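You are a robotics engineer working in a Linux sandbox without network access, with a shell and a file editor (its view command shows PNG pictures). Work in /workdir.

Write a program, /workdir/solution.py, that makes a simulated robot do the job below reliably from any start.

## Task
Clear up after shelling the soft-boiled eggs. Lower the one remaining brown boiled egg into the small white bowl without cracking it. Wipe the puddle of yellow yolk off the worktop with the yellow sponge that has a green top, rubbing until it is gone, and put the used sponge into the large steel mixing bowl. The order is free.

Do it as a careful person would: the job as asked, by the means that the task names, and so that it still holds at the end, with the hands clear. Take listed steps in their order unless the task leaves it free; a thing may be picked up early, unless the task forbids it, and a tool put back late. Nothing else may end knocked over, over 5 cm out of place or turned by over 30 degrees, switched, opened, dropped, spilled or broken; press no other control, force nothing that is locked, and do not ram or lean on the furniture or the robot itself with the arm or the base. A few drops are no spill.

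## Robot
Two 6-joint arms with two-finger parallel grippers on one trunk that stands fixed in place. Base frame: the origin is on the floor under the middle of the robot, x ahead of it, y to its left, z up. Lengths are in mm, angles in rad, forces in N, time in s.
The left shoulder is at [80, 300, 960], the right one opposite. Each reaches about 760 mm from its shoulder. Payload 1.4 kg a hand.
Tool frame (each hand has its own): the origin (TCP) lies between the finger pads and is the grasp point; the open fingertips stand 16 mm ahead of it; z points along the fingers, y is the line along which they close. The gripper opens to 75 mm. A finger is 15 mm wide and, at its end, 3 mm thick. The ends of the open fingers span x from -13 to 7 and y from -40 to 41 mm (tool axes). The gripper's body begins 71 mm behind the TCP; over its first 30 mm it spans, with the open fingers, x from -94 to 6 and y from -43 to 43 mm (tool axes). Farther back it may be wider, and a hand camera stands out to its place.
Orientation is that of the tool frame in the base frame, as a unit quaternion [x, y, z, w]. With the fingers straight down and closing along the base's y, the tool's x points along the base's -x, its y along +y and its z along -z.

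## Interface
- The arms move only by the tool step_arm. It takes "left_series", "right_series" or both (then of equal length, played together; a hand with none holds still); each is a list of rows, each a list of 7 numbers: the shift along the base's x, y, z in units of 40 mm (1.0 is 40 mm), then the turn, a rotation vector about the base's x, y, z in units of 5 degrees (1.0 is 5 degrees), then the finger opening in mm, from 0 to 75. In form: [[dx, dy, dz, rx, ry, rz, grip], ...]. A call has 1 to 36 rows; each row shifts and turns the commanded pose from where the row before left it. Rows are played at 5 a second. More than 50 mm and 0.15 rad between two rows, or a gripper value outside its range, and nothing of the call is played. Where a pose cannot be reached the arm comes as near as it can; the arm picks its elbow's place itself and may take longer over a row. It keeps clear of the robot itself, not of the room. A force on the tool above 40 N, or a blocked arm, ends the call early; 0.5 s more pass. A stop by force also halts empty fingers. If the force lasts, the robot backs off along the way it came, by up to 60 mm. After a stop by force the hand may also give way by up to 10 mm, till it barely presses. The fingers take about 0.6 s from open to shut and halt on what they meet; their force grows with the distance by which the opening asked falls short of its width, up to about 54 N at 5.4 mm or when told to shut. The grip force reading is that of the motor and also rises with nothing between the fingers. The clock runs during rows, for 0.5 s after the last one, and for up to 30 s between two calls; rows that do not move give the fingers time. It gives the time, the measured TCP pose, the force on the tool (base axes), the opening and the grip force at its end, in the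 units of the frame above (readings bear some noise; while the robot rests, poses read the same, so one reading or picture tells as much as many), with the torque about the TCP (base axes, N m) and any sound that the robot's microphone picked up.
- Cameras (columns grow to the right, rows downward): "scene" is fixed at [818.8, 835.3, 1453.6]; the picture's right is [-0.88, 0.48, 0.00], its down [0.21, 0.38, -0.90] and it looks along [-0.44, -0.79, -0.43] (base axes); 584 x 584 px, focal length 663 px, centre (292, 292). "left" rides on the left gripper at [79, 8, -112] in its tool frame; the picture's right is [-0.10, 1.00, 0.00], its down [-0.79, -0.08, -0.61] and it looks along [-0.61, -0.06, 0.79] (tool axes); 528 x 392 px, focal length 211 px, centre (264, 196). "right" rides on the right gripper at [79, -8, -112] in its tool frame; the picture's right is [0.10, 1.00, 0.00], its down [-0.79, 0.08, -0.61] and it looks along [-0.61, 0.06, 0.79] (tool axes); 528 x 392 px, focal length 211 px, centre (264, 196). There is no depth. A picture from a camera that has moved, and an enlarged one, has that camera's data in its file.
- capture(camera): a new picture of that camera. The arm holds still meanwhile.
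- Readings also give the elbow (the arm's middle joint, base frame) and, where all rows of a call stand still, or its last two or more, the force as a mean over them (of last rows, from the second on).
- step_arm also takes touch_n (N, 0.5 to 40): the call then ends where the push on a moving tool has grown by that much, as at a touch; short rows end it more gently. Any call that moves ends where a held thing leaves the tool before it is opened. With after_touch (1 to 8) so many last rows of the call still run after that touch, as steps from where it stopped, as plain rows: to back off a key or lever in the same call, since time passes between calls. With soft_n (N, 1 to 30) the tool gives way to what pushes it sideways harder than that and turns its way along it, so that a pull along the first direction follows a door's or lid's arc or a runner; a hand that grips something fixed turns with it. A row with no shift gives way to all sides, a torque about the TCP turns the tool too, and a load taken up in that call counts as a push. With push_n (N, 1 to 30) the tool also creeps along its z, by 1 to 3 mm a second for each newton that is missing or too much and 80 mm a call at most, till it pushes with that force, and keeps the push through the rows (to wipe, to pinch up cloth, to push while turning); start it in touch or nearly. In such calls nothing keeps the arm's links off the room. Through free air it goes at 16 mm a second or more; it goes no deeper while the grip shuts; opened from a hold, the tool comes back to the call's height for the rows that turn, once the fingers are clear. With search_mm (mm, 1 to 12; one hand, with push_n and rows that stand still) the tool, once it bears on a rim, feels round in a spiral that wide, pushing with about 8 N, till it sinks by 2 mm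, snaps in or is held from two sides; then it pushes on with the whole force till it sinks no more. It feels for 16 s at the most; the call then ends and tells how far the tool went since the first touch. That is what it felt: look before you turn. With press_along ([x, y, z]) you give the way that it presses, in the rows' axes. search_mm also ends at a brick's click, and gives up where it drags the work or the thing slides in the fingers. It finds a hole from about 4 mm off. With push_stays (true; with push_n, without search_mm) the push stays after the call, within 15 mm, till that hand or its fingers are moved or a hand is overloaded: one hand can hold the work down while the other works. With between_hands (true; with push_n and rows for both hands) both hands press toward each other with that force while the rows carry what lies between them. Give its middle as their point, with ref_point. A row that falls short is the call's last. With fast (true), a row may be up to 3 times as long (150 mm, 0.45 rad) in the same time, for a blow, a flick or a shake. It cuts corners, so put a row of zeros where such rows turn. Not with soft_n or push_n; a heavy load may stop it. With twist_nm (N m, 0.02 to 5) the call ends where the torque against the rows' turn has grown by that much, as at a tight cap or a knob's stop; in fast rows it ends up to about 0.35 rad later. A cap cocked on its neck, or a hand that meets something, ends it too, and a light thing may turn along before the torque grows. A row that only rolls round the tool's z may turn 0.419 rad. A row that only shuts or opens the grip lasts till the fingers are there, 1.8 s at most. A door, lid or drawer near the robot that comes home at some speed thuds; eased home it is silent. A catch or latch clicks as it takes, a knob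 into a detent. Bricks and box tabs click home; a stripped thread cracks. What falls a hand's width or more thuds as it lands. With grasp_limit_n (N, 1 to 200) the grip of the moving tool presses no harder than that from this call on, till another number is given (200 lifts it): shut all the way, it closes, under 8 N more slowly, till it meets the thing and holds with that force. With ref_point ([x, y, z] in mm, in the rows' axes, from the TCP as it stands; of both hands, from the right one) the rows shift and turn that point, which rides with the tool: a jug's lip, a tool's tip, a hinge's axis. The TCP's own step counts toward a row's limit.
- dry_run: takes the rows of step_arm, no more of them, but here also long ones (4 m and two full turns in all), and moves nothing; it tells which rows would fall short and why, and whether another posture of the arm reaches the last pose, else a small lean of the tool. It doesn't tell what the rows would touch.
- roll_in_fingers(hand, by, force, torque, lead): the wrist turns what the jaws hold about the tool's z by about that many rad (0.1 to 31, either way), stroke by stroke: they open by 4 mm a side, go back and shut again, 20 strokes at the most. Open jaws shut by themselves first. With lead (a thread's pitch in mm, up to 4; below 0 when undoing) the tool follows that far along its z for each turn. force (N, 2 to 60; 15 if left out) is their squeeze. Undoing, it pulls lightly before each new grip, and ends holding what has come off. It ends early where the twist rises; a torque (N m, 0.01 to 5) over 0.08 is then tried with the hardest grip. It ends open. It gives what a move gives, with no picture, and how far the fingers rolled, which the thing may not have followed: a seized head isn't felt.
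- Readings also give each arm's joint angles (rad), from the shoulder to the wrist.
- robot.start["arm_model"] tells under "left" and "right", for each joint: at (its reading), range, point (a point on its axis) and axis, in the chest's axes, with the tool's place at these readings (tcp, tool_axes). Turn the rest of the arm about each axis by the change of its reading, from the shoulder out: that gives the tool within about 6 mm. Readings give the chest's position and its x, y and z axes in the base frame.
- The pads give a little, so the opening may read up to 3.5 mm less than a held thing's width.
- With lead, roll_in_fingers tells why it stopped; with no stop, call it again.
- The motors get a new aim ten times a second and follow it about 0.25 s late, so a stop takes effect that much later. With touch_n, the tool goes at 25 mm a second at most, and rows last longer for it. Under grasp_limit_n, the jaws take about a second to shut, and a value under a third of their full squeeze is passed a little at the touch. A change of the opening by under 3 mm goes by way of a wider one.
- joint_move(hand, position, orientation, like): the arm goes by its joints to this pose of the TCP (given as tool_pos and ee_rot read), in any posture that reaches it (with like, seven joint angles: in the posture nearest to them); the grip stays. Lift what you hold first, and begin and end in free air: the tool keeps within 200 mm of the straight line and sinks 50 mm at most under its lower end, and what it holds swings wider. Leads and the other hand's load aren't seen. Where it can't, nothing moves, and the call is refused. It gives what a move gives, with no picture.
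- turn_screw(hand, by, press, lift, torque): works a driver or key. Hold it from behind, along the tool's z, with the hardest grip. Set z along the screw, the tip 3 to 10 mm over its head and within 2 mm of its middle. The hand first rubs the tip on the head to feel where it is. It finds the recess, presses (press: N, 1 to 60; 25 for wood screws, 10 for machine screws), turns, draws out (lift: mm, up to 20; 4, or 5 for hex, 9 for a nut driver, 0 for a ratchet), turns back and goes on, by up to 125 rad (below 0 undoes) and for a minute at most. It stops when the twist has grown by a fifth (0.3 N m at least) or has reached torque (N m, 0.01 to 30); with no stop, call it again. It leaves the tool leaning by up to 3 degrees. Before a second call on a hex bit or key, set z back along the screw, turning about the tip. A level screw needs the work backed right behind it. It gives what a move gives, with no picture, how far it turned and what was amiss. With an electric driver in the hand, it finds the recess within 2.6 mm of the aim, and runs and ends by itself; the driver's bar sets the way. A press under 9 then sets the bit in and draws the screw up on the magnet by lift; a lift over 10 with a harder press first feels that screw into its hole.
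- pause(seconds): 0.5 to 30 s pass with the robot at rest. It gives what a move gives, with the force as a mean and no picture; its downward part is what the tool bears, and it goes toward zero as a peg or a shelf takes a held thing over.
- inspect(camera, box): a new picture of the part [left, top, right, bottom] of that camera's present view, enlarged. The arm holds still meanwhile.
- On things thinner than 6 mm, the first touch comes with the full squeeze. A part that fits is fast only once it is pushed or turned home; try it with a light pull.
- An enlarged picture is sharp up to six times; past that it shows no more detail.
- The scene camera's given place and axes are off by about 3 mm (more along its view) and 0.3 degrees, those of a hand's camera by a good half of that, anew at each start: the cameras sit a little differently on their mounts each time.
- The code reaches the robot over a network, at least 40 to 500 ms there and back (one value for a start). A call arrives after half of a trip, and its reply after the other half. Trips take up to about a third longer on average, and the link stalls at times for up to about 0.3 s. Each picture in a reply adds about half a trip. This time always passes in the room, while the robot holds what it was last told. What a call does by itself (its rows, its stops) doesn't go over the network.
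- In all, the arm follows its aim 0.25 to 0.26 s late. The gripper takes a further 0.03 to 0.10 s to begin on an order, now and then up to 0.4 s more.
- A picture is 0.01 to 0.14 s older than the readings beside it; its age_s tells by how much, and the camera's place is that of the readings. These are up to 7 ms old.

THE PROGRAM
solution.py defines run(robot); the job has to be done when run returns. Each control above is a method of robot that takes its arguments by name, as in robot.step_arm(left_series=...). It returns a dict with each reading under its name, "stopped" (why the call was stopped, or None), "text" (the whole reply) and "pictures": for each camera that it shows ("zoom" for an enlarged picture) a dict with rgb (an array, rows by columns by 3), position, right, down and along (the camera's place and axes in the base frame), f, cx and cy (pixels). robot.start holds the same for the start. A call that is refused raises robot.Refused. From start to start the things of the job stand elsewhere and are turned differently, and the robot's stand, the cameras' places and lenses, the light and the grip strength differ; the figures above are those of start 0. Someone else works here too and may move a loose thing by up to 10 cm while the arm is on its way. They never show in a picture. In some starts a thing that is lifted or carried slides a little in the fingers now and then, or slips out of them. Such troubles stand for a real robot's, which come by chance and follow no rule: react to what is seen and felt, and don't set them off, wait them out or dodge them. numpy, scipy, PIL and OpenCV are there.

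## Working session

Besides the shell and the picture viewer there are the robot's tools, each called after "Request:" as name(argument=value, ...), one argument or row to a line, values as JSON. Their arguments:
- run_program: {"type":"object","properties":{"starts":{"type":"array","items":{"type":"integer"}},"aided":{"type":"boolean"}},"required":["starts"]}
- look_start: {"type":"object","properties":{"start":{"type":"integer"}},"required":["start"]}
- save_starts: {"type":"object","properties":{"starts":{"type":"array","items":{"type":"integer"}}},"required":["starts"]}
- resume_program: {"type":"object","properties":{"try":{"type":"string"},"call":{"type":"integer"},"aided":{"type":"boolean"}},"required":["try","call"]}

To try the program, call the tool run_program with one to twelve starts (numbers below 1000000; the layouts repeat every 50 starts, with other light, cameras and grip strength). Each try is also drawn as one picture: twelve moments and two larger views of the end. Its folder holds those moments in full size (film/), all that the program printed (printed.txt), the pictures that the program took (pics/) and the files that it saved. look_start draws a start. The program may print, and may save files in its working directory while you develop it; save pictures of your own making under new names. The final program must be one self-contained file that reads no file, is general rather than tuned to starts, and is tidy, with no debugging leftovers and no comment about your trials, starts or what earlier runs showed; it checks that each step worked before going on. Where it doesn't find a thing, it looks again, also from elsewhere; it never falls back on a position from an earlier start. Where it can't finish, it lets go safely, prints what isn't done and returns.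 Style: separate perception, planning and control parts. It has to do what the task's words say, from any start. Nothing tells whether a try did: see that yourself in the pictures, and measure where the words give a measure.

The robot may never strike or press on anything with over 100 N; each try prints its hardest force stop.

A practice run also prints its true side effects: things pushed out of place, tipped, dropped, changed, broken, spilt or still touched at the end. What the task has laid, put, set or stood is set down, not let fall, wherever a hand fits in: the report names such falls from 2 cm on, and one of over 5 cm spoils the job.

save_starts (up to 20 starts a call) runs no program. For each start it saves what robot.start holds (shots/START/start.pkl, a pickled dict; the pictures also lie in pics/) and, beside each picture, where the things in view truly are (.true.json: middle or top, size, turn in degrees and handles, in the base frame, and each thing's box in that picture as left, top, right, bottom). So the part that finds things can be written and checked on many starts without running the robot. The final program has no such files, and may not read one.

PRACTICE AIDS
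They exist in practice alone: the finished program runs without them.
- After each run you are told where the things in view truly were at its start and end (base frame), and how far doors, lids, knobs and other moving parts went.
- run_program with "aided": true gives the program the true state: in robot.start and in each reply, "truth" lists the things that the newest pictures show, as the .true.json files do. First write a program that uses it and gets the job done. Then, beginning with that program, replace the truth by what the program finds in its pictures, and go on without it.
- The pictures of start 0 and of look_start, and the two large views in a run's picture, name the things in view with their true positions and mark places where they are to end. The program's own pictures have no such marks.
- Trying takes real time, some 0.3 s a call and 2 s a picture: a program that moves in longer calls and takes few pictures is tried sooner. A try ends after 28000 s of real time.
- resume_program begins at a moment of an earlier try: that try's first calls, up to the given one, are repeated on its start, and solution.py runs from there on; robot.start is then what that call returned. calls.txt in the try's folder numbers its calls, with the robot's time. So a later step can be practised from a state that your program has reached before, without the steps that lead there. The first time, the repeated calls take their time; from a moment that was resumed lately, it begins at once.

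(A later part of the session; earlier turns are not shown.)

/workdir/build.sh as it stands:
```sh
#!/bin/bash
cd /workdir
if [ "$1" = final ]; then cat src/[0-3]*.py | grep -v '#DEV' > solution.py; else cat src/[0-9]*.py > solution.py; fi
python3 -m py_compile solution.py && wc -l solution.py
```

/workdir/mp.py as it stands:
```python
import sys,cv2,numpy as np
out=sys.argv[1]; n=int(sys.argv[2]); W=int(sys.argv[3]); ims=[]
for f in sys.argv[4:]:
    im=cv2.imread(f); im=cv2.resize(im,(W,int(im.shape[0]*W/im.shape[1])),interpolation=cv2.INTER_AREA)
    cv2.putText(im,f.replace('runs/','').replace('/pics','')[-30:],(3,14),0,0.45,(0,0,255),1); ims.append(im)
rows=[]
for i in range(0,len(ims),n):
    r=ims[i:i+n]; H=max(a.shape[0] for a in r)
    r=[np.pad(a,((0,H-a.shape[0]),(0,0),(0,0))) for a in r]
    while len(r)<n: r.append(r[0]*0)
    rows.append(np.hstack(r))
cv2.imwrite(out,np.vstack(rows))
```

```bash
cd /workdir && cat dev/force_exp.py dev/pinch_exp.py dev/exp_head.py; for r in 024 025 026 027 028 029; do echo == $r; tail -8 runs/${r}_start39/log.txt | cut -c1-200; done; tail -28 runs/051_start789/log.txt | cut -c1-220
```

```text
_run = run
def run(robot):
    import zlib
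    rec = Recorder(robot); worktop = Worktop()
    e = TRUTH['boiled egg']['centre']; mode = {(460, 87): 'side', (510, 137): 'side2', (460, 187): 'side2'}[(e[0], e[1])]
    egg = EggJob(rec, Arm(rec, "left"), worktop); job = SpongeJob(rec, Arm(rec, "right"), worktop, helper=egg); arm = job.arm
    view = View(robot.start["pictures"]["scene"]); worktop.egg = find_egg(view)
    for j in (egg, job): j.note_bowl(view); j.get_ready()
    if mode == 'back':
        def fail(self, opening):
            self.sight_bowl(); raise Setback('forced')
        Job.go_over_bowl = fail; globals()['ATTEMPTS'] = 2; job.rounds_left = 0
        egg.carry_out(); job.carry_out(); return
    job.grips = 2; job.pick_up(); job.grips = 0
    spot = worktop.yolk + np.array([25, -125, 0]); place, axes = job.flat_pose(spot, 70); c = place + axes @ arm.held.centre
    R = about(yawed(arm.model.bearing(worktop.yolk))[:, 0], np.radians(72 if mode == 'side' else -92))
    arm.travel(worktop, (place, axes)); arm.follow([(c + R @ (place - c), R @ axes)]); arm.shift(-UP * 52); arm.open(); arm.shift(UP * 90); arm.taken_at = None
    job.park(); job.carry_out(); note('RESULT', job.wiped, job.done)
def run(robot):
    import zlib
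    k = zlib.crc32(np.ascontiguousarray(robot.start['pictures']['scene']['rgb']).tobytes()) >> 3
    deeper, rise, squeeze = (5, 13)[k >> 1 & 1], 28, 200.
    robot = Recorder(robot); worktop = Worktop()
    job = SpongeJob(robot, Arm(robot, "right"), worktop, helper=None); arm = job.arm
    job.get_ready(); worktop.sponge = job.locate("sponge", find_sponge); job.find_yolk(); job.sight_sponge(); job.nudge()
    known = worktop.sponge
    grip = job.hover("sponge", lambda view, _: find_caught_sponge(view, known), lambda: plan_pinch(arm.model, worktop)[0], gaps=(75, 45), sideways=2.0)
    ahead = unit(grip[1][:, 2] * (1, 1, 0))
    pre = (grip[0] - ahead * 16 - UP * 8, grip[1])
    arm.reach(pre, speed=45); arm.settle(pre, sideways=3.0); arm.shift(ahead * (16 + deeper), speed=25)
    arm.close(PINCH); arm.squeeze = squeeze; w0 = arm.width
    way = about(Y, np.radians(rise)) @ -X; arm.most_lag = 135; out = []
    try:
        arm.shift(way * 70 + UP * 8, speed=50)
        while arm.held_back(way):
            out.append((int(np.linalg.norm(arm.lag)), arm.width)); arm.shift(way * 12, speed=30)
    except Setback as s: out.append(str(s)[30:60])
    arm.look()
    _print('EXP', deeper, rise, squeeze, 'w0', w0, out[:1], out[-2:], arm.width, TRUTH['sponge']['centre'])
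import numpy as np, math
from scipy.spatial.transform import Rotation
np.set_printoptions(precision=0, suppress=True, linewidth=200)
class Ex:
    def __init__(s, robot, side='right', grip=0.0):
        s.r, s.side, s.grip = robot, side, grip; s.show('start', robot.start)
    def show(s, tag, r):
        s.last = r
        t = [x for x in r.get('truth', []) if x['name'] == 'sponge']
        if t: s.t = t[0]
        print(tag, np.array(r[s.side+'_tool_pos']), 'F', np.array(r[s.side+'_force']), 'w', r[s.side+'_width'], (t[0]['centre'], t[0].get('top_z')) if t else None, r.get('stopped') or '')
    def go(s, d, n=4, turn=(0,0,0), **k):
        rows = [[*(np.array(d)/40/n).tolist(), *(np.array(turn)/5/n).tolist(), s.grip]]*n
        s.show(str(d), s.r.step_arm(**{s.side+'_series': rows}, **k))
    def zoom(s, p, half=45, cam='scene'):
        v = s.r.capture(camera=cam)['pictures'][cam]
        l = np.array([v['right'], v['down'], v['along']]) @ (np.array(p) - v['position'])
        u, w = l[0]/l[2]*v['f']+v['cx'], l[1]/l[2]*v['f']+v['cy']
        s.r.inspect(camera=cam, box=[int(max(u-half,0)), int(max(w-half,0)), int(u+half), int(w+half)])
== 024
== 025
== 026
== 027
!! Setback: the sponge does not keep still
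645 r wait<open<recover 2 [ 616.4  -84.1 1002.1] h24 t53 lag [0 0 7] F6 w75.0 0.1 | [688 -65 934] y-22 963.0 tool [ 11 -12  99] {'stops so far': '1, the hardest at 40 N'}
647 r recover<succeeds 4 [ 615.1  -84.3 1038.9] h24 t54 lag [ 1  0 -4] F9 w75.0 0.1 | [688 -65 934] y-22 963.0 tool [ 41 -12 122] {'stops so far': '1, the hardest at 40 N'}
renewed aim [ 0.9  0.2 -4.3]
653 r travel<park 24 [ 281.1 -356.5 1063.3] h-15 t16 lag [-4 -2  0] F4 w75.0 0.0 | [688 -65 934] y-22 963.0 tool [-271  387  210] {'stops so far': '1, the hardest at 40 N'}
!! NOT done: wiping up the yolk
!! NOT done: putting the sponge into the steel bowl
RESULT True False False
== 028
== 029
!! Giving up: the load is stuck fast
140 r wait<open<recover 2 [636.2 -63.  956.3] h26 t51 lag [ 21  -1 -15] F3 w74.6 0.0 | [680 -59 918] y-31 936.0 tool [  4 -16  56] {'stops so far': '1, the hardest at 40 N'}
143 r recover<succeeds 11 [ 613.4  -62.5 1046.9] h27 t49 lag [ 22  -1 -13] F0 w74.6 0.0 | [680 -57 918] y-33 936.0 tool [ 55 -30 131] {'stops so far': '1, the hardest at 40 N'}
renewed aim [ 2.5 -2.9  0.5]
150 r travel<park 29 [ 280.1 -358.1 1062.4] h-15 t16 lag [-3  0  1] F4 w74.6 0.1 | [681 -53 919] y-39 937.0 tool [-260  398  220] {'stops so far': '1, the hardest at 40 N'}
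!! NOT done: wiping up the yolk
!! NOT done: putting the sponge into the steel bowl
RESULT True False False
  see sponge stage 0 [693.3 -66.4 935.3] 160 err [ 5.3 -1.4  1.3] 2
pinch 4.00 54.00 36.26 1.19
174 r reach<hover 4 [633.4 -82.3 987.9] h24 t53 lag [ 4  0 -1] F8 w74.9 0.1 | [688 -65 934] y-22 963.0 tool [ 9 -6 78] 
  view 20 hover offsets [-0.  -0.2  0.2  1.8]
  see sponge stage 1 [693.6 -66.7 934.7] 160 err [ 5.6 -1.7  0.7] 2
pinch 4.00 54.00 36.25 1.20
176 r reach<pinch 9 [650.4 -75.8 944.2] h24 t55 lag [  0   0 -10] F2 w74.9 0.1 | [688 -65 934] y-22 963.0 tool [-14  -5  37] 
177 r shift<settle 2 [647.6 -75.4 932.8] h24 t54 lag [ 0  0 -5] F4 w74.9 0.0 | [688 -65 934] y-22 963.0 tool [-25  -7  33] 
179 r shift<pinch 5 [666.8 -67.  934.4] h24 t54 lag [ 0  1 -7] F16 w74.9 0.1 | [698 -62 938] y-26 970.0 tool [-21  -8  23] 
181 r shift<close 3 [667.  -67.5 936.3] h24 t54 lag [ 0  1 -5] F4 w74.9 0.0 | [698 -62 939] y-25 973.0 tool [-20  -8  23] 
184 r wait<close<pull_free 2 [663.9 -68.8 933.7] h24 t53 lag [ 3  2 -2] F3 w8.4 39.5 | [699 -61 941] y-25 980.0 tool [-27  -7  24] 
185 r wait<close<pull_free 2 [663.9 -68.8 933.6] h24 t53 lag [ 3  2 -2] F3 w8.4 38.8 | [699 -61 941] y-25 980.0 tool [-27  -7  24] 
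187 r shift<pull 10 [613.9 -79.4 940.5] h22 t53 lag [-16  13  31] F17 w8.4 39.0 | [662 -70 944] y-9 983.0 tool [-31  -9  37] 
188 r shift<pull 2 [608.6 -81.2 944.2] h21 t54 lag [-21  15  33] F23 w8.4 38.9 | [658 -72 946] y-8 986.0 tool [-31 -10  39] 
189 r shift<pull 2 [602.2 -82.3 948.5] h21 t54 lag [-25  16  35] F26 w7.0 31.5 | [656 -72 947] y-8 991.0 tool [-30  -9  45] 
191 r shift<pull 2 [593.8 -83.6 952.6] h20 t54 lag [-27  17  37] F28 w1.9 52.9 | [654 -72 948] y-9 994.0 tool [-32 -10  52] 
192 r shift<pull 2 [588.2 -85.2 956.9] h20 t54 lag [-32  19  38] F30 w1.9 53.2 | [650 -73 950] y-8 998.0 tool [-31  -9  55] 
193 r shift<pull 2 [581.5 -86.5 958.6] h20 t54 lag [-36  20  43] F35 w1.7 52.8 | [647 -74 952] y-7 999.0 tool [-33 -10  58] 
194 r shift<pull 2 [597.9 -90.1 941.7] h17 t56 lag [-63  23  66] F16 w1.4 52.5 | [657 -76 943] y-7 985.0 tool [-35  -4  50] {'stops so far': '1, the hardest at 40 N', 'stopped in row 2 (right hand)': 'the force on the to
196 r <lambda><succeeds 11 [642.5 -69.1 946.5] h25 t51 lag [ 21   0 -13] F16 w1.2 52.0 | [690 -60 947] y-29 990.0 tool [-30 -12  36] {'stops so far': '1, the hardest at 40 N'}
!! Giving up: the load is stuck fast
198 r wait<open<recover 2 [643.9 -67.4 950.5] h25 t51 lag [ 20  -1 -17] F2 w74.9 0.0 | [688 -67 934] y-19 963.0 tool [-12 -19  41] {'stops so far': '1, the hardest at 40 N'}
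200 r recover<succeeds 11 [ 620.9  -66.3 1038.1] h27 t48 lag [17 -3 -7] F6 w74.9 0.1 | [688 -67 934] y-19 962.0 tool [ 38 -33 113] {'stops so far': '1, the hardest at 40 N'}
renewed aim [ 1.7 -2.5 -1.6]
208 r travel<park 29 [ 279.4 -359.  1062.7] h-15 t15 lag [-2  1  0] F3 w74.9 0.1 | [688 -67 934] y-19 962.0 tool [-274  389  206] {'stops so far': '1, the hardest at 40 N'}
!! NOT done: wiping up the yolk
!! NOT done: putting the sponge into the steel bowl
RESULT True False Falsetail: cannot open 'runs/024_start39/log.txt' for reading: No such file or directory
tail: cannot open 'runs/025_start39/log.txt' for reading: No such file or directory
tail: cannot open 'runs/026_start39/log.txt' for reading: No such file or directory
tail: cannot open 'runs/028_start39/log.txt' for reading: No such file or directory
```

```bash
cd /workdir && sed -n 100,115p runs/051_start789/calls.txt | cut -c1-160; for r in 022 023 024 025 026 028; do echo == $r; head -c 1500 runs/${r}_start39/printed.txt; done
```

```text
100 173.8 s step_arm
101 173.8 s capture
102 176.3 s step_arm
103 177.2 s step_arm
104 178.8 s step_arm
105 181.3 s step_arm
106 183.9 s step_arm
107 184.8 s step_arm
108 187.4 s step_arm
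109 188.3 s step_arm
110 189.3 s step_arm
111 190.8 s step_arm
112 191.8 s step_arm
113 192.8 s step_arm
114 193.7 s step_arm
115 196.4 s step_arm
== 022
Setback: stopped in row 5 (right hand): the held thing left the tool; the commanded pose is now the measured one
Setback: stopped in row 3 (right hand): the held thing left the tool; the commanded pose is now the measured one
Setback: stopped in row 6 (right hand): the held thing left the tool; the commanded pose is now the measured one
Setback: stopped in row 2 (right hand): the force on the tool passed its limit at 40 N (the readings are from after the stop); the commanded pose is now the measured one
Setback: stopped in row 11 (right hand): the held thing left the tool; the commanded pose is now the measured one
Setback: stopped in row 10 (right hand): the held thing left the tool; the commanded pose is now the measured one
Setback: stopped in row 2 (right hand): the force on the tool passed its limit at 40 N (the readings are from after the stop); the commanded pose is now the measured one
Setback: stopped in row 10 (right hand): the held thing left the tool; the commanded pose is now the measured one
NOT done: lowering the egg into the white bowl
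NOT done: wiping up the yolk
NOT done: putting the sponge into the steel bowl
RESULT False False False
== 023
start [600. -62. 970.] F [25.  4. -8.] w 3.6 ([651.0, -64.0, 940.0], 973.0) 
25 22 [ 15. -88.  -5.] [ 606. -109.  971.] F [28. 12. -9.] w 3.6 ([653.0, -90.0, 942.0], 977.0) 
45 22 [ 37. -52.   0.] [ 626. -136.  973.] F [ 6.  9. -9.] w 3.6 ([666.0, -106.0, 943.0], 981.0) 
0 22 [-54. 130.   0.] [597. -70. 973.] F [ 11.  -2. -11.] w 3.6 ([649.0, -69.0, 943.0], 978.0) 
-25 22 [17. 78.  0.] [612. -24. 967.] F [ -1. -13.  -9.] w 3.6 ([659.0, -40.0, 938.0], 968.0) 
-45 22 [37. 52.  0.] [629.  -3. 963.] F [  4. -10.  -4.] w 3.6 ([672.0, -26.0, 935.0], 962.0) 
0 22 [ -54. -130.    0.] [588. -80. 970.] F [ 33.  10. -11.] w 3.6 ([643.0, -74.0, 941.0], 976.0) 
0 8 [-13.   0. -47.] [584. -79. 952.] F [28.  5. -7.] w 3.6 ([641.0, -74.0, 931.0], 964.0) 
0 8 [-15.   0.   2.] [576. -81. 957.] F [ 35.   7. -10.] w 3.6 ([636.0, -75.0, 934.0], 968.0) 
0 45 [ 71.   0. 111.] [612. -80. 998.] F [  6.  -1. -16.] w 3.6 ([658.0, -74.0, 958.0], 997.0) 
0 65 [57.  0. 40.] [ 635.  -78. 1010.] F [  2.  -0. -14.] w 3.6 ([673.0, -72.0, 964.0], 1006.0) 
0 22 [-100.    0. -106.] [602. -83. 967.] F [15.  5. -6.] w 3.6 ([653.0, -75.0, 940.0], 976.0) stopped in row 12 (right hand): the force on the tool passed its limit at 40 N (the readings are from after the stop); the commanded pose is now the measured one
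== 024
start [600. -62. 970.] F [25.  4. -8.] w 3.6 ([651.0, -64.0, 940.0], 973.0) 
(35, 0, 50) [618. -62. 994.] F [  2.  -5. -14.] w 3.6 ([662.0, -63.0, 955.0], 992.0) 
(-2, 0, 16) [618. -62. 999.] F [ 10.  -2. -14.] w 3.6 ([662.0, -63.0, 958.0], 996.0) 
(-2, 0, 16) [ 618.  -62. 1005.] F [  8.  -1. -17.] w 3.6 ([662.0, -64.0, 962.0], 1001.0) 
(-2, 0, 16) [ 619.  -62. 1011.] F [  3.  -6. -21.] w 3.6 ([662.0, -64.0, 965.0], 1006.0) 
(-2, 0, 16) [ 620.  -62. 1015.] F [  8.  -4. -19.] w 3.6 ([664.0, -63.0, 968.0], 1010.0) 
(-2, 0, 16) [ 620.  -62. 1016.] F [  9.  -2. -20.] w 3.6 ([663.0, -63.0, 968.0], 1010.0) 
(-2, 0, 16) [ 619.  -63. 1016.] F [ 10.  -3. -19.] w 3.6 ([663.0, -63.0, 968.0], 1011.0) 
(-2, 0, 16) [ 618.  -63. 1019.] F [ 10.  -3. -20.] w 3.6 ([662.0, -64.0, 971.0], 1014.0) 
(-2, 0, 16) [ 617.  -64. 1021.] F [ 14.  -1. -21.] w 3.7 ([662.0, -64.0, 971.0], 1015.0) 
(-2, 0, 16) [ 616.  -64. 1020.] F [ 13.  -2. -21.] w 3.7 ([662.0, -65.0, 971.0], 1014.0) 
(-2, 0, 16) [ 616.  -64. 1020.] F [ 13.  -1. -21.] w 3.7 ([661.0, -65.0, 971.0], 1014.0) 
(-2, 0, 16) [ 616.  -64. 1021.] F [ 14.  -1. -21.] w 3.7 ([661.0, -65.0, 971.0], 1014.0) 
(-2, 0, 16) [ 616.  -64. 1021.] F [ 15.  -1. -22.] w 3.7 ([661.0, -65.0, 971.0], 1014.0) 
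== 025
start [600. -62. 970.] F [25.  4. -8.] w 3.6 ([651.0, -64.0, 940.0], 973.0) 
(20, 20, 50) [612. -54. 993.] F [  6.  -7. -15.] w 3.6 ([658.0, -59.0, 954.0], 991.0) 
(-7, 4, 7) [609. -52. 994.] F [  8.  -7. -15.] w 3.6 ([656.0, -57.0, 955.0], 992.0) 
(-7, 4, 7) [606. -50. 995.] F [ 15.  -2. -15.] w 3.6 ([655.0, -57.0, 955.0], 991.0) 
(-7, 4, 7) [603. -48. 999.] F [  8.  -9. -19.] w 3.6 ([653.0, -56.0, 958.0], 996.0) 
(-7, 4, 7) [ 601.  -48. 1002.] F [ 14.  -8. -19.] w 3.6 ([652.0, -56.0, 960.0], 999.0) 
(-7, 4, 7) [ 598.  -47. 1004.] F [ 17.  -6. -20.] w 3.6 ([650.0, -55.0, 961.0], 1000.0) 
(-7, 4, 7) [ 596.  -45. 1007.] F [ 11. -13. -24.] w 3.7 ([649.0, -55.0, 963.0], 1003.0) 
(-7, 4, 7) [ 593.  -44. 1010.] F [ 21.  -8. -22.] w 3.7 ([647.0, -54.0, 964.0], 1006.0) 
(-7, 4, 7) [ 591.  -42. 1012.] F [ 21.  -8. -24.] w 3.7 ([646.0, -53.0, 965.0], 1007.0) 
(-7, 4, 7) [ 589.  -40. 1013.] F [ 16. -14. -28.] w 3.6 ([645.0, -52.0, 966.0], 1009.0) 
(-7, 4, 7) [ 587.  -38. 1016.] F [ 10. -20. -32.] w 3.6 ([644.0, -51.0, 968.0], 1011.0) 
(-7, 4, 7) [619. -51. 985.] F [  5.  -7. -12.] w 3.6 ([664.0, -58.0, 948.0], 985.0) stopped in row 3 (right hand): the force on the tool passed its limit at 40 N (the readings are from after the stop); the commanded pose is now the measured one
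== 026
start [600. -62. 970.] F [25.  4. -8.] w 3.6 ([651.0, -64.0, 940.0], 973.0) 
['stopped', 'text', 'clock', 'left_tool_pos', 'left_ee_rot', 'left_force', 'left_ft_torque', 'left_width', 'left_finger_force', 'left_joint angles', 'left_elbow', 'right_tool_pos', 'right_ee_rot', 'right_force', 'right_ft_torque', 'right_width', 'right_finger_force', 'right_joint angles', 'right_elbow', "right joints allow a turn about the tool's z of", 'chest position', 'chest axes', 'truth', 'pictures', 'arm_model']
(75, 10, -30) [640. -42. 953.] F [-8. -5. -4.] w 3.4 ([677.0, -49.0, 930.0], 956.0) 
(0, 0, 0) [635. -41. 950.] F [-0. -0. -0.] w 74.6 ([687.0, -58.0, 931.0], 957.0) 
(-60, 0, 80) [ 576.  -37. 1023.] F [4. 2. 1.] w 74.6 ([688.0, -63.0, 934.0], 962.0) 
aim should be [ 571.  -36. 1031.]
every row is in reach
right hand would fall short: row 1 (row 1: the arm is stretched; short by 749.0 mm and 0.0 rad; no clear posture reaches the last pose from here)
clock: 640.0
left_tool_pos: [277.7, 358.1, 1063.2]
left_ee_rot: [-0.102, 0.989, 0.022, 0.104]
left_force: [-0.9, 0.7, 0.2]
left_ft_torque: [-0.02, 0.0, 0.01]
left_width: 75.0
left_finger_force: 0.0
left_joint angles: [-0.244, -0.15, 0.0, 1.611, 1.468, 1.585, -0.04]
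left_elbow: [41.1, 295.0, 1221.0]
right_tool_pos: [544.0, -58.1, 1050.5]
right_ee_rot: [-0.092, 0.897, 0.031, 0.43]
right_force: [7.5, 5.3, 4.1]
right_ft_torque: [-0.01, 0.0, -0.06]
right_width: 74.6
right_finger_force: 0.0
right_joint angles: [0.532, 0.471, 0.0, 1.171, 0.637, 1.8== 028
start [600. -62. 970.] F [25.  4. -8.] w 3.6 ([651.0, -64.0, 940.0], 973.0) 
(-15, 0, -25) [593. -63. 959.] F [26.  4. -7.] w 3.6 ([647.0, -64.0, 934.0], 965.0) 
pause [592. -62. 960.] F [23.  2. -7.] w 3.6 ([646.0, -64.0, 935.0], 967.0) 
(0, 0, 0) [592. -62. 960.] F [23.  4. -7.] w 3.6 ([646.0, -64.0, 935.0], 967.0) 
pause [592. -62. 961.] F [22.  2. -8.] w 3.6 ([646.0, -64.0, 936.0], 968.0) 
(0, 0, 0) [592. -62. 961.] F [22.  1. -7.] w 3.6 ([646.0, -64.0, 936.0], 968.0) 
pause [592. -62. 962.] F [22.  2. -8.] w 3.6 ([646.0, -64.0, 936.0], 968.0) 
(0, 0, 0) [591. -62. 962.] F [22.  2. -8.] w 3.6 ([646.0, -64.0, 936.0], 968.0) 
shake y [588. -65. 966.] F [15. -3. -9.] w 3.6 ([644.0, -66.0, 940.0], 973.0) 
shake y [590. -65. 966.] F [14. -4. -9.] w 3.6 ([645.0, -66.0, 939.0], 973.0) 
shake y [589. -66. 965.] F [13. -5. -9.] w 3.2 ([645.0, -66.0, 939.0], 973.0) 
```

```bash
cd /workdir && ./build.sh final && python3 dev/lint.py; grep -n -i "note(\|compare(\|truth\|pickle\|open('\|#DEV\|trial\|debug" solution.py; awk 'length>120' solution.py | wc -l; cp solution.py final_v3.py; tail -22 solution.py
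```

```text
1835 solution.py
unused ['_', 'run']
undefined set()
[]
0
            if self.wiped or not self.rounds_left:
                return
            self.rounds_left -= 1
            self.rub(spots)


def run(robot):
    worktop = Worktop()
    egg_job = EggJob(robot, Arm(robot, "left"), worktop)
    sponge_job = SpongeJob(robot, Arm(robot, "right"), worktop, helper=egg_job)
    jobs = (egg_job, sponge_job)
    view = View(robot.start["pictures"]["scene"])
    worktop.egg, worktop.sponge = find_egg(view), find_sponge(view)
    for job in jobs:
        job.note_bowl(view)
        succeeds(job.get_ready)
    for job in jobs:
        job.carry_out()
    for done, step in ((egg_job.done and not egg_job.arm.heard_crash, "lowering the egg whole into the white bowl"),
                       (sponge_job.wiped, "wiping up the yolk"),
                       (sponge_job.done, "putting the sponge into the steel bowl")):
        print(f"{'Done' if done else 'NOT done'}: {step}")
```

Request:
run_program(
  starts=[801,803,805,807,809,811,814,816,818,827,830,834],
)

```text
start 801: the program ran to its end; ended at 230 s after 110 calls; force stops 0; side effects: none; picture: runs/052_start801/film.png
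truly, at the start (base frame, mm): boiled egg middle [560.0, 187.0, 920.0], turned -70.0 degrees; cereal bowl middle [609.0, 382.0, 934.0], turned 4.0 degrees; sponge middle [608.0, -102.0, 916.0]; steel mixing bowl middle [560.0, -372.0, 950.0], turned -60.0 degrees; back left burner knob middle [769.0, 147.0, 916.0], turned to 0.0 degrees (shut 0.0, open 150.0); front left burner knob middle [769.0, 81.0, 916.0], turned to 0.0 degrees (shut 0.0, open 150.0); top narrow unit drawer middle [790.0, 475.0, 778.0], slid to 0.0 (shut 0.0, open 660.0)
truly, at the end (base frame, mm): boiled egg middle [625.0, 387.0, 928.0], turned -1.0 degrees; cereal bowl middle [609.0, 382.0, 934.0], turned 4.0 degrees; sponge middle [555.0, -374.0, 925.0]; steel mixing bowl middle [560.0, -372.0, 950.0], turned -60.0 degrees
truly, parts that move: back left burner knob turns from 0 (shut) to 150 (open) degrees: 0 at the start, 0 to 0 on the way, 0 at the end; front left burner knob turns from 0 (shut) to 150 (open) degrees: 0 at the start, 0 to 0 on the way, 0 at the end; top narrow unit drawer slides from 0 (shut) to 660 (open) mm: 0 at the start, 0 to 0 on the way, 0 at the end; middle burner knob turns from 0 (shut) to 150 (open) degrees: 0 at the start, 0 to 0 on the way, 0 at the end; front right burner knob turns from 0 (shut) to 150 (open) degrees: 0 at the start, 0 to 0 on the way, 0 at the end; back right burner knob turns from 0 (shut) to 150 (open) degrees: 0 at the start, 0 to 0 on the way, 0 at the end; top wide unit pan drawer slides from 0 (shut) to 660 (open) mm: 0 at the start, 0 to 0 on the way, 0 at the end; second narrow unit drawer slides from 0 (shut) to 660 (open) mm: 0 at the start, 0 to 0 on the way, 0 at the end
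Done: lowering the egg whole into the white bowl
Done: wiping up the yolk
Done: putting the sponge into the steel bowl

start 803: the program ran to its end; ended at 256 s after 104 calls; force stops 0; side effects: none; picture: runs/052_start803/film.png
truly, at the start (base frame, mm): boiled egg middle [460.0, 137.0, 920.0], turned -70.0 degrees; cereal bowl middle [497.0, 347.0, 934.0], turned 81.0 degrees; sponge middle [414.0, -122.0, 916.0]; steel mixing bowl middle [520.0, -311.0, 950.0], turned 7.0 degrees; back right burner knob middle [669.0, -167.0, 916.0], turned to 0.0 degrees (shut 0.0, open 150.0); back left burner knob middle [669.0, 97.0, 916.0], turned to 0.0 degrees (shut 0.0, open 150.0); top narrow unit drawer middle [690.0, 425.0, 778.0], slid to 0.0 (shut 0.0, open 660.0); front right burner knob middle [669.0, -101.0, 916.0], turned to 0.0 degrees (shut 0.0, open 150.0); top wide unit pan drawer middle [686.0, -135.0, 775.0], slid to 0.0 (shut 0.0, open 660.0)
truly, at the end (base frame, mm): boiled egg middle [511.0, 352.0, 928.0], turned -2.0 degrees; cereal bowl middle [497.0, 347.0, 934.0], turned 81.0 degrees; sponge middle [517.0, -312.0, 924.0]; steel mixing bowl middle [520.0, -311.0, 950.0], turned 7.0 degrees
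truly, parts that move: back right burner knob turns from 0 (shut) to 150 (open) degrees: 0 at the start, 0 to 0 on the way, 0 at the end; back left burner knob turns from 0 (shut) to 150 (open) degrees: 0 at the start, 0 to 0 on the way, 0 at the end; top narrow unit drawer slides from 0 (shut) to 660 (open) mm: 0 at the start, 0 to 0 on the way, 0 at the end; front right burner knob turns from 0 (shut) to 150 (open) degrees: 0 at the start, 0 to 0 on the way, 0 at the end; top wide unit pan drawer slides from 0 (shut) to 660 (open) mm: 0 at the start, 0 to 0 on the way, 0 at the end; front left burner knob turns from 0 (shut) to 150 (open) degrees: 0 at the start, 0 to 0 on the way, 0 at the end; middle burner knob turns from 0 (shut) to 150 (open) degrees: 0 at the start, 0 to 0 on the way, 0 at the end; second narrow unit drawer slides from 0 (shut) to 660 (open) mm: 0 at the start, 0 to 0 on the way, 0 at the end
Done: lowering the egg whole into the white bowl
Done: wiping up the yolk
Done: putting the sponge into the steel bowl

start 805: the program ran to its end; ended at 445 s after 180 calls; force stops 0; side effects: none; picture: runs/052_start805/film.png
truly, at the start (base frame, mm): boiled egg middle [510.0, 137.0, 920.0], turned -70.0 degrees; cereal bowl middle [553.0, 389.0, 934.0], turned 128.0 degrees; sponge middle [611.0, -117.0, 916.0]; steel mixing bowl middle [545.0, -343.0, 950.0], turned -170.0 degrees; back right burner knob middle [719.0, -167.0, 916.0], turned to 0.0 degrees (shut 0.0, open 150.0)
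truly, at the end (base frame, mm): boiled egg middle [561.0, 393.0, 928.0], turned 6.0 degrees; cereal bowl middle [553.0, 389.0, 934.0], turned 128.0 degrees; sponge middle [535.0, -416.0, 924.0]; steel mixing bowl middle [532.0, -415.0, 950.0], turned -171.0 degrees
truly, parts that move: back right burner knob turns from 0 (shut) to 150 (open) degrees: 0 at the start, 0 to 0 on the way, 0 at the end; back left burner knob turns from 0 (shut) to 150 (open) degrees: 0 at the start, 0 to 0 on the way, 0 at the end; front left burner knob turns from 0 (shut) to 150 (open) degrees: 0 at the start, 0 to 0 on the way, 0 at the end; middle burner knob turns from 0 (shut) to 150 (open) degrees: 0 at the start, 0 to 0 on the way, 0 at the end; front right burner knob turns from 0 (shut) to 150 (open) degrees: 0 at the start, 0 to 0 on the way, 0 at the end; top wide unit pan drawer slides from 0 (shut) to 660 (open) mm: 0 at the start, 0 to 0 on the way, 0 at the end; second narrow unit drawer slides from 0 (shut) to 660 (open) mm: 0 at the start, 0 to 0 on the way, 0 at the end
Done: lowering the egg whole into the white bowl
Done: wiping up the yolk
Done: putting the sponge into the steel bowl

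start 807: the program ran to its end; ended at 458 s after 171 calls; force stops 0; side effects: none; picture: runs/052_start807/film.png
truly, at the start (base frame, mm): boiled egg middle [560.0, 187.0, 920.0], turned -70.0 degrees; cereal bowl middle [570.0, 439.0, 934.0], turned -26.0 degrees; sponge middle [520.0, -152.0, 916.0]; steel mixing bowl middle [588.0, -400.0, 950.0], turned 109.0 degrees; back left burner knob middle [769.0, 147.0, 916.0], turned to 0.0 degrees (shut 0.0, open 150.0); back right burner knob middle [769.0, -117.0, 916.0], turned to 0.0 degrees (shut 0.0, open 150.0); front left burner knob middle [769.0, 81.0, 916.0], turned to 0.0 degrees (shut 0.0, open 150.0); top narrow unit drawer middle [790.0, 475.0, 778.0], slid to 0.0 (shut 0.0, open 660.0); front right burner knob middle [769.0, -51.0, 916.0], turned to 0.0 degrees (shut 0.0, open 150.0)
truly, at the end (base frame, mm): boiled egg middle [579.0, 430.0, 928.0], turned 90.0 degrees; cereal bowl middle [570.0, 439.0, 934.0], turned -26.0 degrees; sponge middle [585.0, -401.0, 925.0]; steel mixing bowl middle [588.0, -400.0, 950.0], turned 109.0 degrees
truly, parts that move: back left burner knob turns from 0 (shut) to 150 (open) degrees: 0 at the start, 0 to 0 on the way, 0 at the end; back right burner knob turns from 0 (shut) to 150 (open) degrees: 0 at the start, 0 to 0 on the way, 0 at the end; front left burner knob turns from 0 (shut) to 150 (open) degrees: 0 at the start, 0 to 0 on the way, 0 at the end; top narrow unit drawer slides from 0 (shut) to 660 (open) mm: 0 at the start, 0 to 0 on the way, 0 at the end; front right burner knob turns from 0 (shut) to 150 (open) degrees: 0 at the start, 0 to 0 on the way, 0 at the end; middle burner knob turns from 0 (shut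) to 150 (open) degrees: 0 at the start, 0 to 0 on the way, 0 at the end; top wide unit pan drawer slides from 0 (shut) to 660 (open) mm: 0 at the start, 0 to 0 on the way, 0 at the end
Done: lowering the egg whole into the white bowl
Done: wiping up the yolk
Done: putting the sponge into the steel bowl

start 809: the program ran to its end; ended at 313 s after 132 calls; force stops 0; side effects: none; picture: runs/052_start809/film.png
truly, at the start (base frame, mm): boiled egg middle [560.0, 87.0, 920.0], turned -70.0 degrees; cereal bowl middle [533.0, 336.0, 934.0], turned 155.0 degrees; sponge middle [659.0, -180.0, 916.0]; steel mixing bowl middle [575.0, -443.0, 950.0], turned -126.0 degrees; back right burner knob middle [769.0, -217.0, 916.0], turned to 0.0 degrees (shut 0.0, open 150.0); front right burner knob middle [769.0, -151.0, 916.0], turned to 0.0 degrees (shut 0.0, open 150.0); top wide unit pan drawer middle [786.0, -185.0, 775.0], slid to 0.0 (shut 0.0, open 660.0); middle burner knob middle [769.0, -85.0, 916.0], turned to 0.0 degrees (shut 0.0, open 150.0)
truly, at the end (base frame, mm): boiled egg middle [538.0, 336.0, 928.0], turned -11.0 degrees; cereal bowl middle [533.0, 336.0, 934.0], turned 155.0 degrees; sponge middle [570.0, -441.0, 925.0]; steel mixing bowl middle [575.0, -443.0, 950.0], turned -126.0 degrees
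truly, parts that move: back right burner knob turns from 0 (shut) to 150 (open) degrees: 0 at the start, 0 to 0 on the way, 0 at the end; front right burner knob turns from 0 (shut) to 150 (open) degrees: 0 at the start, 0 to 0 on the way, 0 at the end; top wide unit pan drawer slides from 0 (shut) to 660 (open) mm: 0 at the start, 0 to 0 on the way, 0 at the end; middle burner knob turns from 0 (shut) to 150 (open) degrees: 0 at the start, 0 to 0 on the way, 0 at the end; back left burner knob turns from 0 (shut) to 150 (open) degrees: 0 at the start, 0 to 0 on the way, 0 at the end; front left burner knob turns from 0 (shut) to 150 (open) degrees: 0 at the start, 0 to 0 on the way, 0 at the end; second narrow unit drawer slides from 0 (shut) to 660 (open) mm: 0 at the start, 0 to 0 on the way, 0 at the end
Done: lowering the egg whole into the white bowl
Done: wiping up the yolk
Done: putting the sponge into the steel bowl

start 811: the program ran to its end; ended at 309 s after 135 calls; force stops 0; side effects: none; picture: runs/052_start811/film.png
truly, at the start (base frame, mm): boiled egg middle [560.0, 87.0, 920.0], turned -70.0 degrees; cereal bowl middle [540.0, 269.0, 934.0], turned -101.0 degrees; sponge middle [659.0, -182.0, 916.0]; steel mixing bowl middle [598.0, -468.0, 950.0], turned -18.0 degrees; back right burner knob middle [769.0, -217.0, 916.0], turned to 0.0 degrees (shut 0.0, open 150.0); front right burner knob middle [769.0, -151.0, 916.0], turned to 0.0 degrees (shut 0.0, open 150.0); top wide unit pan drawer middle [786.0, -185.0, 775.0], slid to 0.0 (shut 0.0, open 660.0); middle burner knob middle [769.0, -85.0, 916.0], turned to 0.0 degrees (shut 0.0, open 150.0)
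truly, at the end (base frame, mm): boiled egg middle [552.0, 271.0, 928.0], turned -34.0 degrees; cereal bowl middle [540.0, 269.0, 934.0], turned -101.0 degrees; sponge middle [595.0, -467.0, 925.0]; steel mixing bowl middle [598.0, -468.0, 950.0], turned -18.0 degrees
truly, parts that move: back right burner knob turns from 0 (shut) to 150 (open) degrees: 0 at the start, 0 to 0 on the way, 0 at the end; front right burner knob turns from 0 (shut) to 150 (open) degrees: 0 at the start, 0 to 0 on the way, 0 at the end; top wide unit pan drawer slides from 0 (shut) to 660 (open) mm: 0 at the start, 0 to 0 on the way, 0 at the end; middle burner knob turns from 0 (shut) to 150 (open) degrees: 0 at the start, 0 to 0 on the way, 0 at the end; back left burner knob turns from 0 (shut) to 150 (open) degrees: 0 at the start, 0 to 0 on the way, 0 at the end; front left burner knob turns from 0 (shut) to 150 (open) degrees: 0 at the start, 0 to 0 on the way, 0 at the end; second narrow unit drawer slides from 0 (shut) to 660 (open) mm: 0 at the start, 0 to 0 on the way, 0 at the end
Done: lowering the egg whole into the white bowl
Done: wiping up the yolk
Done: putting the sponge into the steel bowl

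start 814: the program ran to its end; ended at 270 s after 117 calls; force stops 0; side effects: none; picture: runs/052_start814/film.png
truly, at the start (base frame, mm): boiled egg middle [560.0, 287.0, 920.0], turned -70.0 degrees; cereal bowl middle [519.0, 472.0, 934.0], turned -85.0 degrees; sponge middle [611.0, -38.0, 916.0]; steel mixing bowl middle [555.0, -267.0, 950.0], turned 100.0 degrees; back left burner knob middle [769.0, 247.0, 916.0], turned to 0.0 degrees (shut 0.0, open 150.0); front left burner knob middle [769.0, 181.0, 916.0], turned to 0.0 degrees (shut 0.0, open 150.0); middle burner knob middle [769.0, 115.0, 916.0], turned to 0.0 degrees (shut 0.0, open 150.0); front right burner knob middle [769.0, 49.0, 916.0], turned to 0.0 degrees (shut 0.0, open 150.0)
truly, at the end (base frame, mm): boiled egg middle [522.0, 473.0, 928.0], turned 4.0 degrees; cereal bowl middle [519.0, 472.0, 934.0], turned -85.0 degrees; sponge middle [558.0, -270.0, 924.0]; steel mixing bowl middle [559.0, -267.0, 950.0], turned 100.0 degrees
truly, parts that move: back left burner knob turns from 0 (shut) to 150 (open) degrees: 0 at the start, 0 to 0 on the way, 0 at the end; front left burner knob turns from 0 (shut) to 150 (open) degrees: 0 at the start, 0 to 0 on the way, 0 at the end; middle burner knob turns from 0 (shut) to 150 (open) degrees: 0 at the start, 0 to 0 on the way, 0 at the end; front right burner knob turns from 0 (shut) to 150 (open) degrees: 0 at the start, 0 to 0 on the way, 0 at the end; back right burner knob turns from 0 (shut) to 150 (open) degrees: 0 at the start, 0 to 0 on the way, 0 at the end; top narrow unit drawer slides from 0 (shut) to 660 (open) mm: 0 at the start, 0 to 0 on the way, 0 at the end; top wide unit pan drawer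 slides from 0 (shut) to 660 (open) mm: 0 at the start, 0 to 0 on the way, 0 at the end; second narrow unit drawer slides from 0 (shut) to 660 (open) mm: 0 at the start, 0 to 0 on the way, 0 at the end
Done: lowering the egg whole into the white bowl
Done: wiping up the yolk
Done: putting the sponge into the steel bowl

start 816: the program ran to its end; ended at 332 s after 133 calls; force stops 0; side effects: none; picture: runs/052_start816/film.png
truly, at the start (base frame, mm): boiled egg middle [610.0, 137.0, 920.0], turned -70.0 degrees; cereal bowl middle [660.0, 403.0, 934.0], turned -28.0 degrees; sponge middle [582.0, -127.0, 916.0]; steel mixing bowl middle [614.0, -401.0, 950.0], turned 107.0 degrees; back right burner knob middle [819.0, -167.0, 916.0], turned to 0.0 degrees (shut 0.0, open 150.0)
truly, at the end (base frame, mm): boiled egg middle [676.0, 414.0, 929.0], turned -79.0 degrees; cereal bowl middle [661.0, 403.0, 934.0], turned -28.0 degrees; sponge middle [609.0, -402.0, 925.0]; steel mixing bowl middle [614.0, -401.0, 950.0], turned 107.0 degrees
truly, parts that move: back right burner knob turns from 0 (shut) to 150 (open) degrees: 0 at the start, 0 to 0 on the way, 0 at the end; back left burner knob turns from 0 (shut) to 150 (open) degrees: 0 at the start, 0 to 0 on the way, 0 at the end; front left burner knob turns from 0 (shut) to 150 (open) degrees: 0 at the start, 0 to 0 on the way, 0 at the end; middle burner knob turns from 0 (shut) to 150 (open) degrees: 0 at the start, 0 to 0 on the way, 0 at the end; front right burner knob turns from 0 (shut) to 150 (open) degrees: 0 at the start, 0 to 0 on the way, 0 at the end; top narrow unit drawer slides from 0 (shut) to 660 (open) mm: 0 at the start, 0 to 0 on the way, 0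 at the end; top wide unit pan drawer slides from 0 (shut) to 660 (open) mm: 0 at the start, 0 to 0 on the way, 0 at the end; second narrow unit drawer slides from 0 (shut) to 660 (open) mm: 0 at the start, 0 to 0 on the way, 0 at the end
Done: lowering the egg whole into the white bowl
Done: wiping up the yolk
Done: putting the sponge into the steel bowl

start 818: the program ran to its end; ended at 721 s after 237 calls; force stops 0; side effects: none; picture: runs/052_start818/film.png
truly, at the start (base frame, mm): boiled egg middle [460.0, 237.0, 920.0], turned -70.0 degrees; cereal bowl middle [469.0, 478.0, 934.0], turned -87.0 degrees; sponge middle [397.0, -61.0, 916.0]; steel mixing bowl middle [448.0, -257.0, 950.0], turned -90.0 degrees; back left burner knob middle [669.0, 197.0, 916.0], turned to 0.0 degrees (shut 0.0, open 150.0); front left burner knob middle [669.0, 131.0, 916.0], turned to 0.0 degrees (shut 0.0, open 150.0)
truly, at the end (base frame, mm): boiled egg middle [477.0, 487.0, 928.0], turned 16.0 degrees; cereal bowl middle [469.0, 478.0, 934.0], turned -87.0 degrees; sponge middle [447.0, -261.0, 925.0]; steel mixing bowl middle [448.0, -257.0, 950.0], turned -90.0 degrees
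truly, parts that move: back left burner knob turns from 0 (shut) to 150 (open) degrees: 0 at the start, 0 to 0 on the way, 0 at the end; front left burner knob turns from 0 (shut) to 150 (open) degrees: 0 at the start, 0 to 0 on the way, 0 at the end; middle burner knob turns from 0 (shut) to 150 (open) degrees: 0 at the start, 0 to 0 on the way, 0 at the end; front right burner knob turns from 0 (shut) to 150 (open) degrees: 0 at the start, 0 to 0 on the way, 0 at the end; back right burner knob turns from 0 (shut) to 150 (open) degrees: 0 at the start, 0 to 0 on the way, 0 at the end; top narrow unit drawer slides from 0 (shut) to 660 (open) mm: 0 at the start, 0 to 0 on the way, 0 at the end; top wide unit pan drawer slides from 0 (shut) to 660 (open) mm: 0 at the start, 0 to 0 on the way, 0 at the end
Done: lowering the egg whole into the white bowl
Done: wiping up the yolk
Done: putting the sponge into the steel bowl

start 827: the program ran to its end; ended at 374 s after 152 calls; force stops 0; side effects: none; picture: runs/052_start827/film.png
truly, at the start (base frame, mm): boiled egg middle [410.0, 137.0, 920.0], turned -70.0 degrees; cereal bowl middle [382.0, 296.0, 934.0], turned 108.0 degrees; sponge middle [363.0, -145.0, 916.0]; steel mixing bowl middle [485.0, -379.0, 950.0], turned 89.0 degrees; back left burner knob middle [619.0, 97.0, 916.0], turned to 0.0 degrees (shut 0.0, open 150.0); front left burner knob middle [619.0, 31.0, 916.0], turned to 0.0 degrees (shut 0.0, open 150.0); top narrow unit drawer middle [640.0, 425.0, 778.0], slid to 0.0 (shut 0.0, open 660.0); striped tea towel middle [716.0, 430.0, 911.0], its own corners [[588.0, 514.0, 903.0], [583.0, 498.0, 908.0], [586.0, 495.0, 915.0], [601.0, 512.0, 917.0]], 27% lying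 open
truly, at the end (base frame, mm): boiled egg middle [395.0, 299.0, 928.0], turned -5.0 degrees; cereal bowl middle [382.0, 296.0, 934.0], turned 108.0 degrees; sponge middle [480.0, -380.0, 925.0]; steel mixing bowl middle [485.0, -379.0, 950.0], turned 89.0 degrees; back right burner knob middle [619.0, -167.0, 916.0], turned to 0.0 degrees (shut 0.0, open 150.0); front right burner knob middle [619.0, -101.0, 916.0], turned to 0.0 degrees (shut 0.0, open 150.0)
truly, parts that move: back left burner knob turns from 0 (shut) to 150 (open) degrees: 0 at the start, 0 to 0 on the way, 0 at the end; front left burner knob turns from 0 (shut) to 150 (open) degrees: 0 at the start, 0 to 0 on the way, 0 at the end; top narrow unit drawer slides from 0 (shut) to 660 (open) mm: 0 at the start, 0 to 0 on the way, 0 at the end; back right burner knob turns from 0 (shut) to 150 (open) degrees: 0 at the start, 0 to 0 on the way, 0 at the end; front right burner knob turns from 0 (shut) to 150 (open) degrees: 0 at the start, 0 to 0 on the way, 0 at the end; middle burner knob turns from 0 (shut) to 150 (open) degrees: 0 at the start, 0 to 0 on the way, 0 at the end; top wide unit pan drawer slides from 0 (shut) to 660 (open) mm: 0 at the start, 0 to 0 on the way, 0 at the end; second narrow unit drawer slides from 0 (shut) to 660 (open) mm: 0 at the start, 0 to 0 on the way, 0 at the end
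Done: lowering the egg whole into the white bowl
Done: wiping up the yolk
Done: putting the sponge into the steel bowl

start 830: the program ran to its end; ended at 238 s after 110 calls; force stops 0; side effects: none; picture: runs/052_start830/film.png
truly, at the start (base frame, mm): boiled egg middle [560.0, 187.0, 920.0], turned -70.0 degrees; cereal bowl middle [606.0, 353.0, 934.0], turned -49.0 degrees; sponge middle [551.0, -84.0, 916.0]; steel mixing bowl middle [548.0, -372.0, 950.0], turned -175.0 degrees; back left burner knob middle [769.0, 147.0, 916.0], turned to 0.0 degrees (shut 0.0, open 150.0); front left burner knob middle [769.0, 81.0, 916.0], turned to 0.0 degrees (shut 0.0, open 150.0); top narrow unit drawer middle [790.0, 475.0, 778.0], slid to 0.0 (shut 0.0, open 660.0)
truly, at the end (base frame, mm): boiled egg middle [618.0, 360.0, 928.0], turned 8.0 degrees; cereal bowl middle [606.0, 353.0, 934.0], turned -49.0 degrees; sponge middle [609.0, -317.0, 925.0]; steel mixing bowl middle [615.0, -316.0, 950.0], turned -176.0 degrees
truly, parts that move: back left burner knob turns from 0 (shut) to 150 (open) degrees: 0 at the start, 0 to 0 on the way, 0 at the end; front left burner knob turns from 0 (shut) to 150 (open) degrees: 0 at the start, 0 to 0 on the way, 0 at the end; top narrow unit drawer slides from 0 (shut) to 660 (open) mm: 0 at the start, 0 to 0 on the way, 0 at the end; middle burner knob turns from 0 (shut) to 150 (open) degrees: 0 at the start, 0 to 0 on the way, 0 at the end; front right burner knob turns from 0 (shut) to 150 (open) degrees: 0 at the start, 0 to 0 on the way, 0 at the end; back right burner knob turns from 0 (shut) to 150 (open) degrees: 0 at the start, 0 to 0 on the way, 0 at the end; top wide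 unit pan drawer slides from 0 (shut) to 660 (open) mm: 0 at the start, 0 to 0 on the way, 0 at the end; second narrow unit drawer slides from 0 (shut) to 660 (open) mm: 0 at the start, 0 to 0 on the way, 0 at the end
Done: lowering the egg whole into the white bowl
Done: wiping up the yolk
Done: putting the sponge into the steel bowl

start 834: the program ran to its end; ended at 358 s after 129 calls; force stops 0; side effects: none; picture: runs/052_start834/film.png
truly, at the start (base frame, mm): boiled egg middle [560.0, 187.0, 920.0], turned -70.0 degrees; cereal bowl middle [613.0, 434.0, 934.0], turned -76.0 degrees; sponge middle [533.0, -64.0, 916.0]; steel mixing bowl middle [579.0, -401.0, 950.0], turned -64.0 degrees; back left burner knob middle [769.0, 147.0, 916.0], turned to 0.0 degrees (shut 0.0, open 150.0); back right burner knob middle [769.0, -117.0, 916.0], turned to 0.0 degrees (shut 0.0, open 150.0); front left burner knob middle [769.0, 81.0, 916.0], turned to 0.0 degrees (shut 0.0, open 150.0); top narrow unit drawer middle [790.0, 475.0, 778.0], slid to 0.0 (shut 0.0, open 660.0); front right burner knob middle [769.0, -51.0, 916.0], turned to 0.0 degrees (shut 0.0, open 150.0)
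truly, at the end (base frame, mm): boiled egg middle [629.0, 441.0, 929.0], turned 0.0 degrees; cereal bowl middle [613.0, 434.0, 934.0], turned -76.0 degrees; sponge middle [573.0, -399.0, 925.0]; steel mixing bowl middle [579.0, -401.0, 950.0], turned -64.0 degrees
truly, parts that move: back left burner knob turns from 0 (shut) to 150 (open) degrees: 0 at the start, 0 to 0 on the way, 0 at the end; back right burner knob turns from 0 (shut) to 150 (open) degrees: 0 at the start, 0 to 0 on the way, 0 at the end; front left burner knob turns from 0 (shut) to 150 (open) degrees: 0 at the start, 0 to 0 on the way, 0 at the end; top narrow unit drawer slides from 0 (shut) to 660 (open) mm: 0 at the start, 0 to 0 on the way, 0 at the end; front right burner knob turns from 0 (shut) to 150 (open) degrees: 0 at the start, 0 to 0 on the way, 0 at the end; middle burner knob turns from 0 (shut) to 150 (open) degrees: 0 at the start, 0 to 0 on the way, 0 at the end; top wide unit pan drawer slides from 0 (shut) to 660 (open) mm: 0 at the start, 0 to 0 on the way, 0 at the end
Done: lowering the egg whole into the white bowl
Done: wiping up the yolk
Done: putting the sponge into the steel bowl
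```

```bash
cd /workdir && python3 mp.py m.png 4 380 $(for d in runs/052_*; do ls $d/pics/*zoom.png | tail -1; done); for d in runs/052_*; do echo $d $(ls $d/pics/*zoom.png | wc -l); done; python3 mp.py m2.png 4 380 $(ls runs/052_start818/pics/*zoom.png)
```

```text
runs/052_start801 2
runs/052_start803 2
runs/052_start805 6
runs/052_start807 4
runs/052_start809 3
runs/052_start811 3
runs/052_start814 2
runs/052_start816 3
runs/052_start818 7
runs/052_start827 5
runs/052_start830 2
runs/052_start834 3
```

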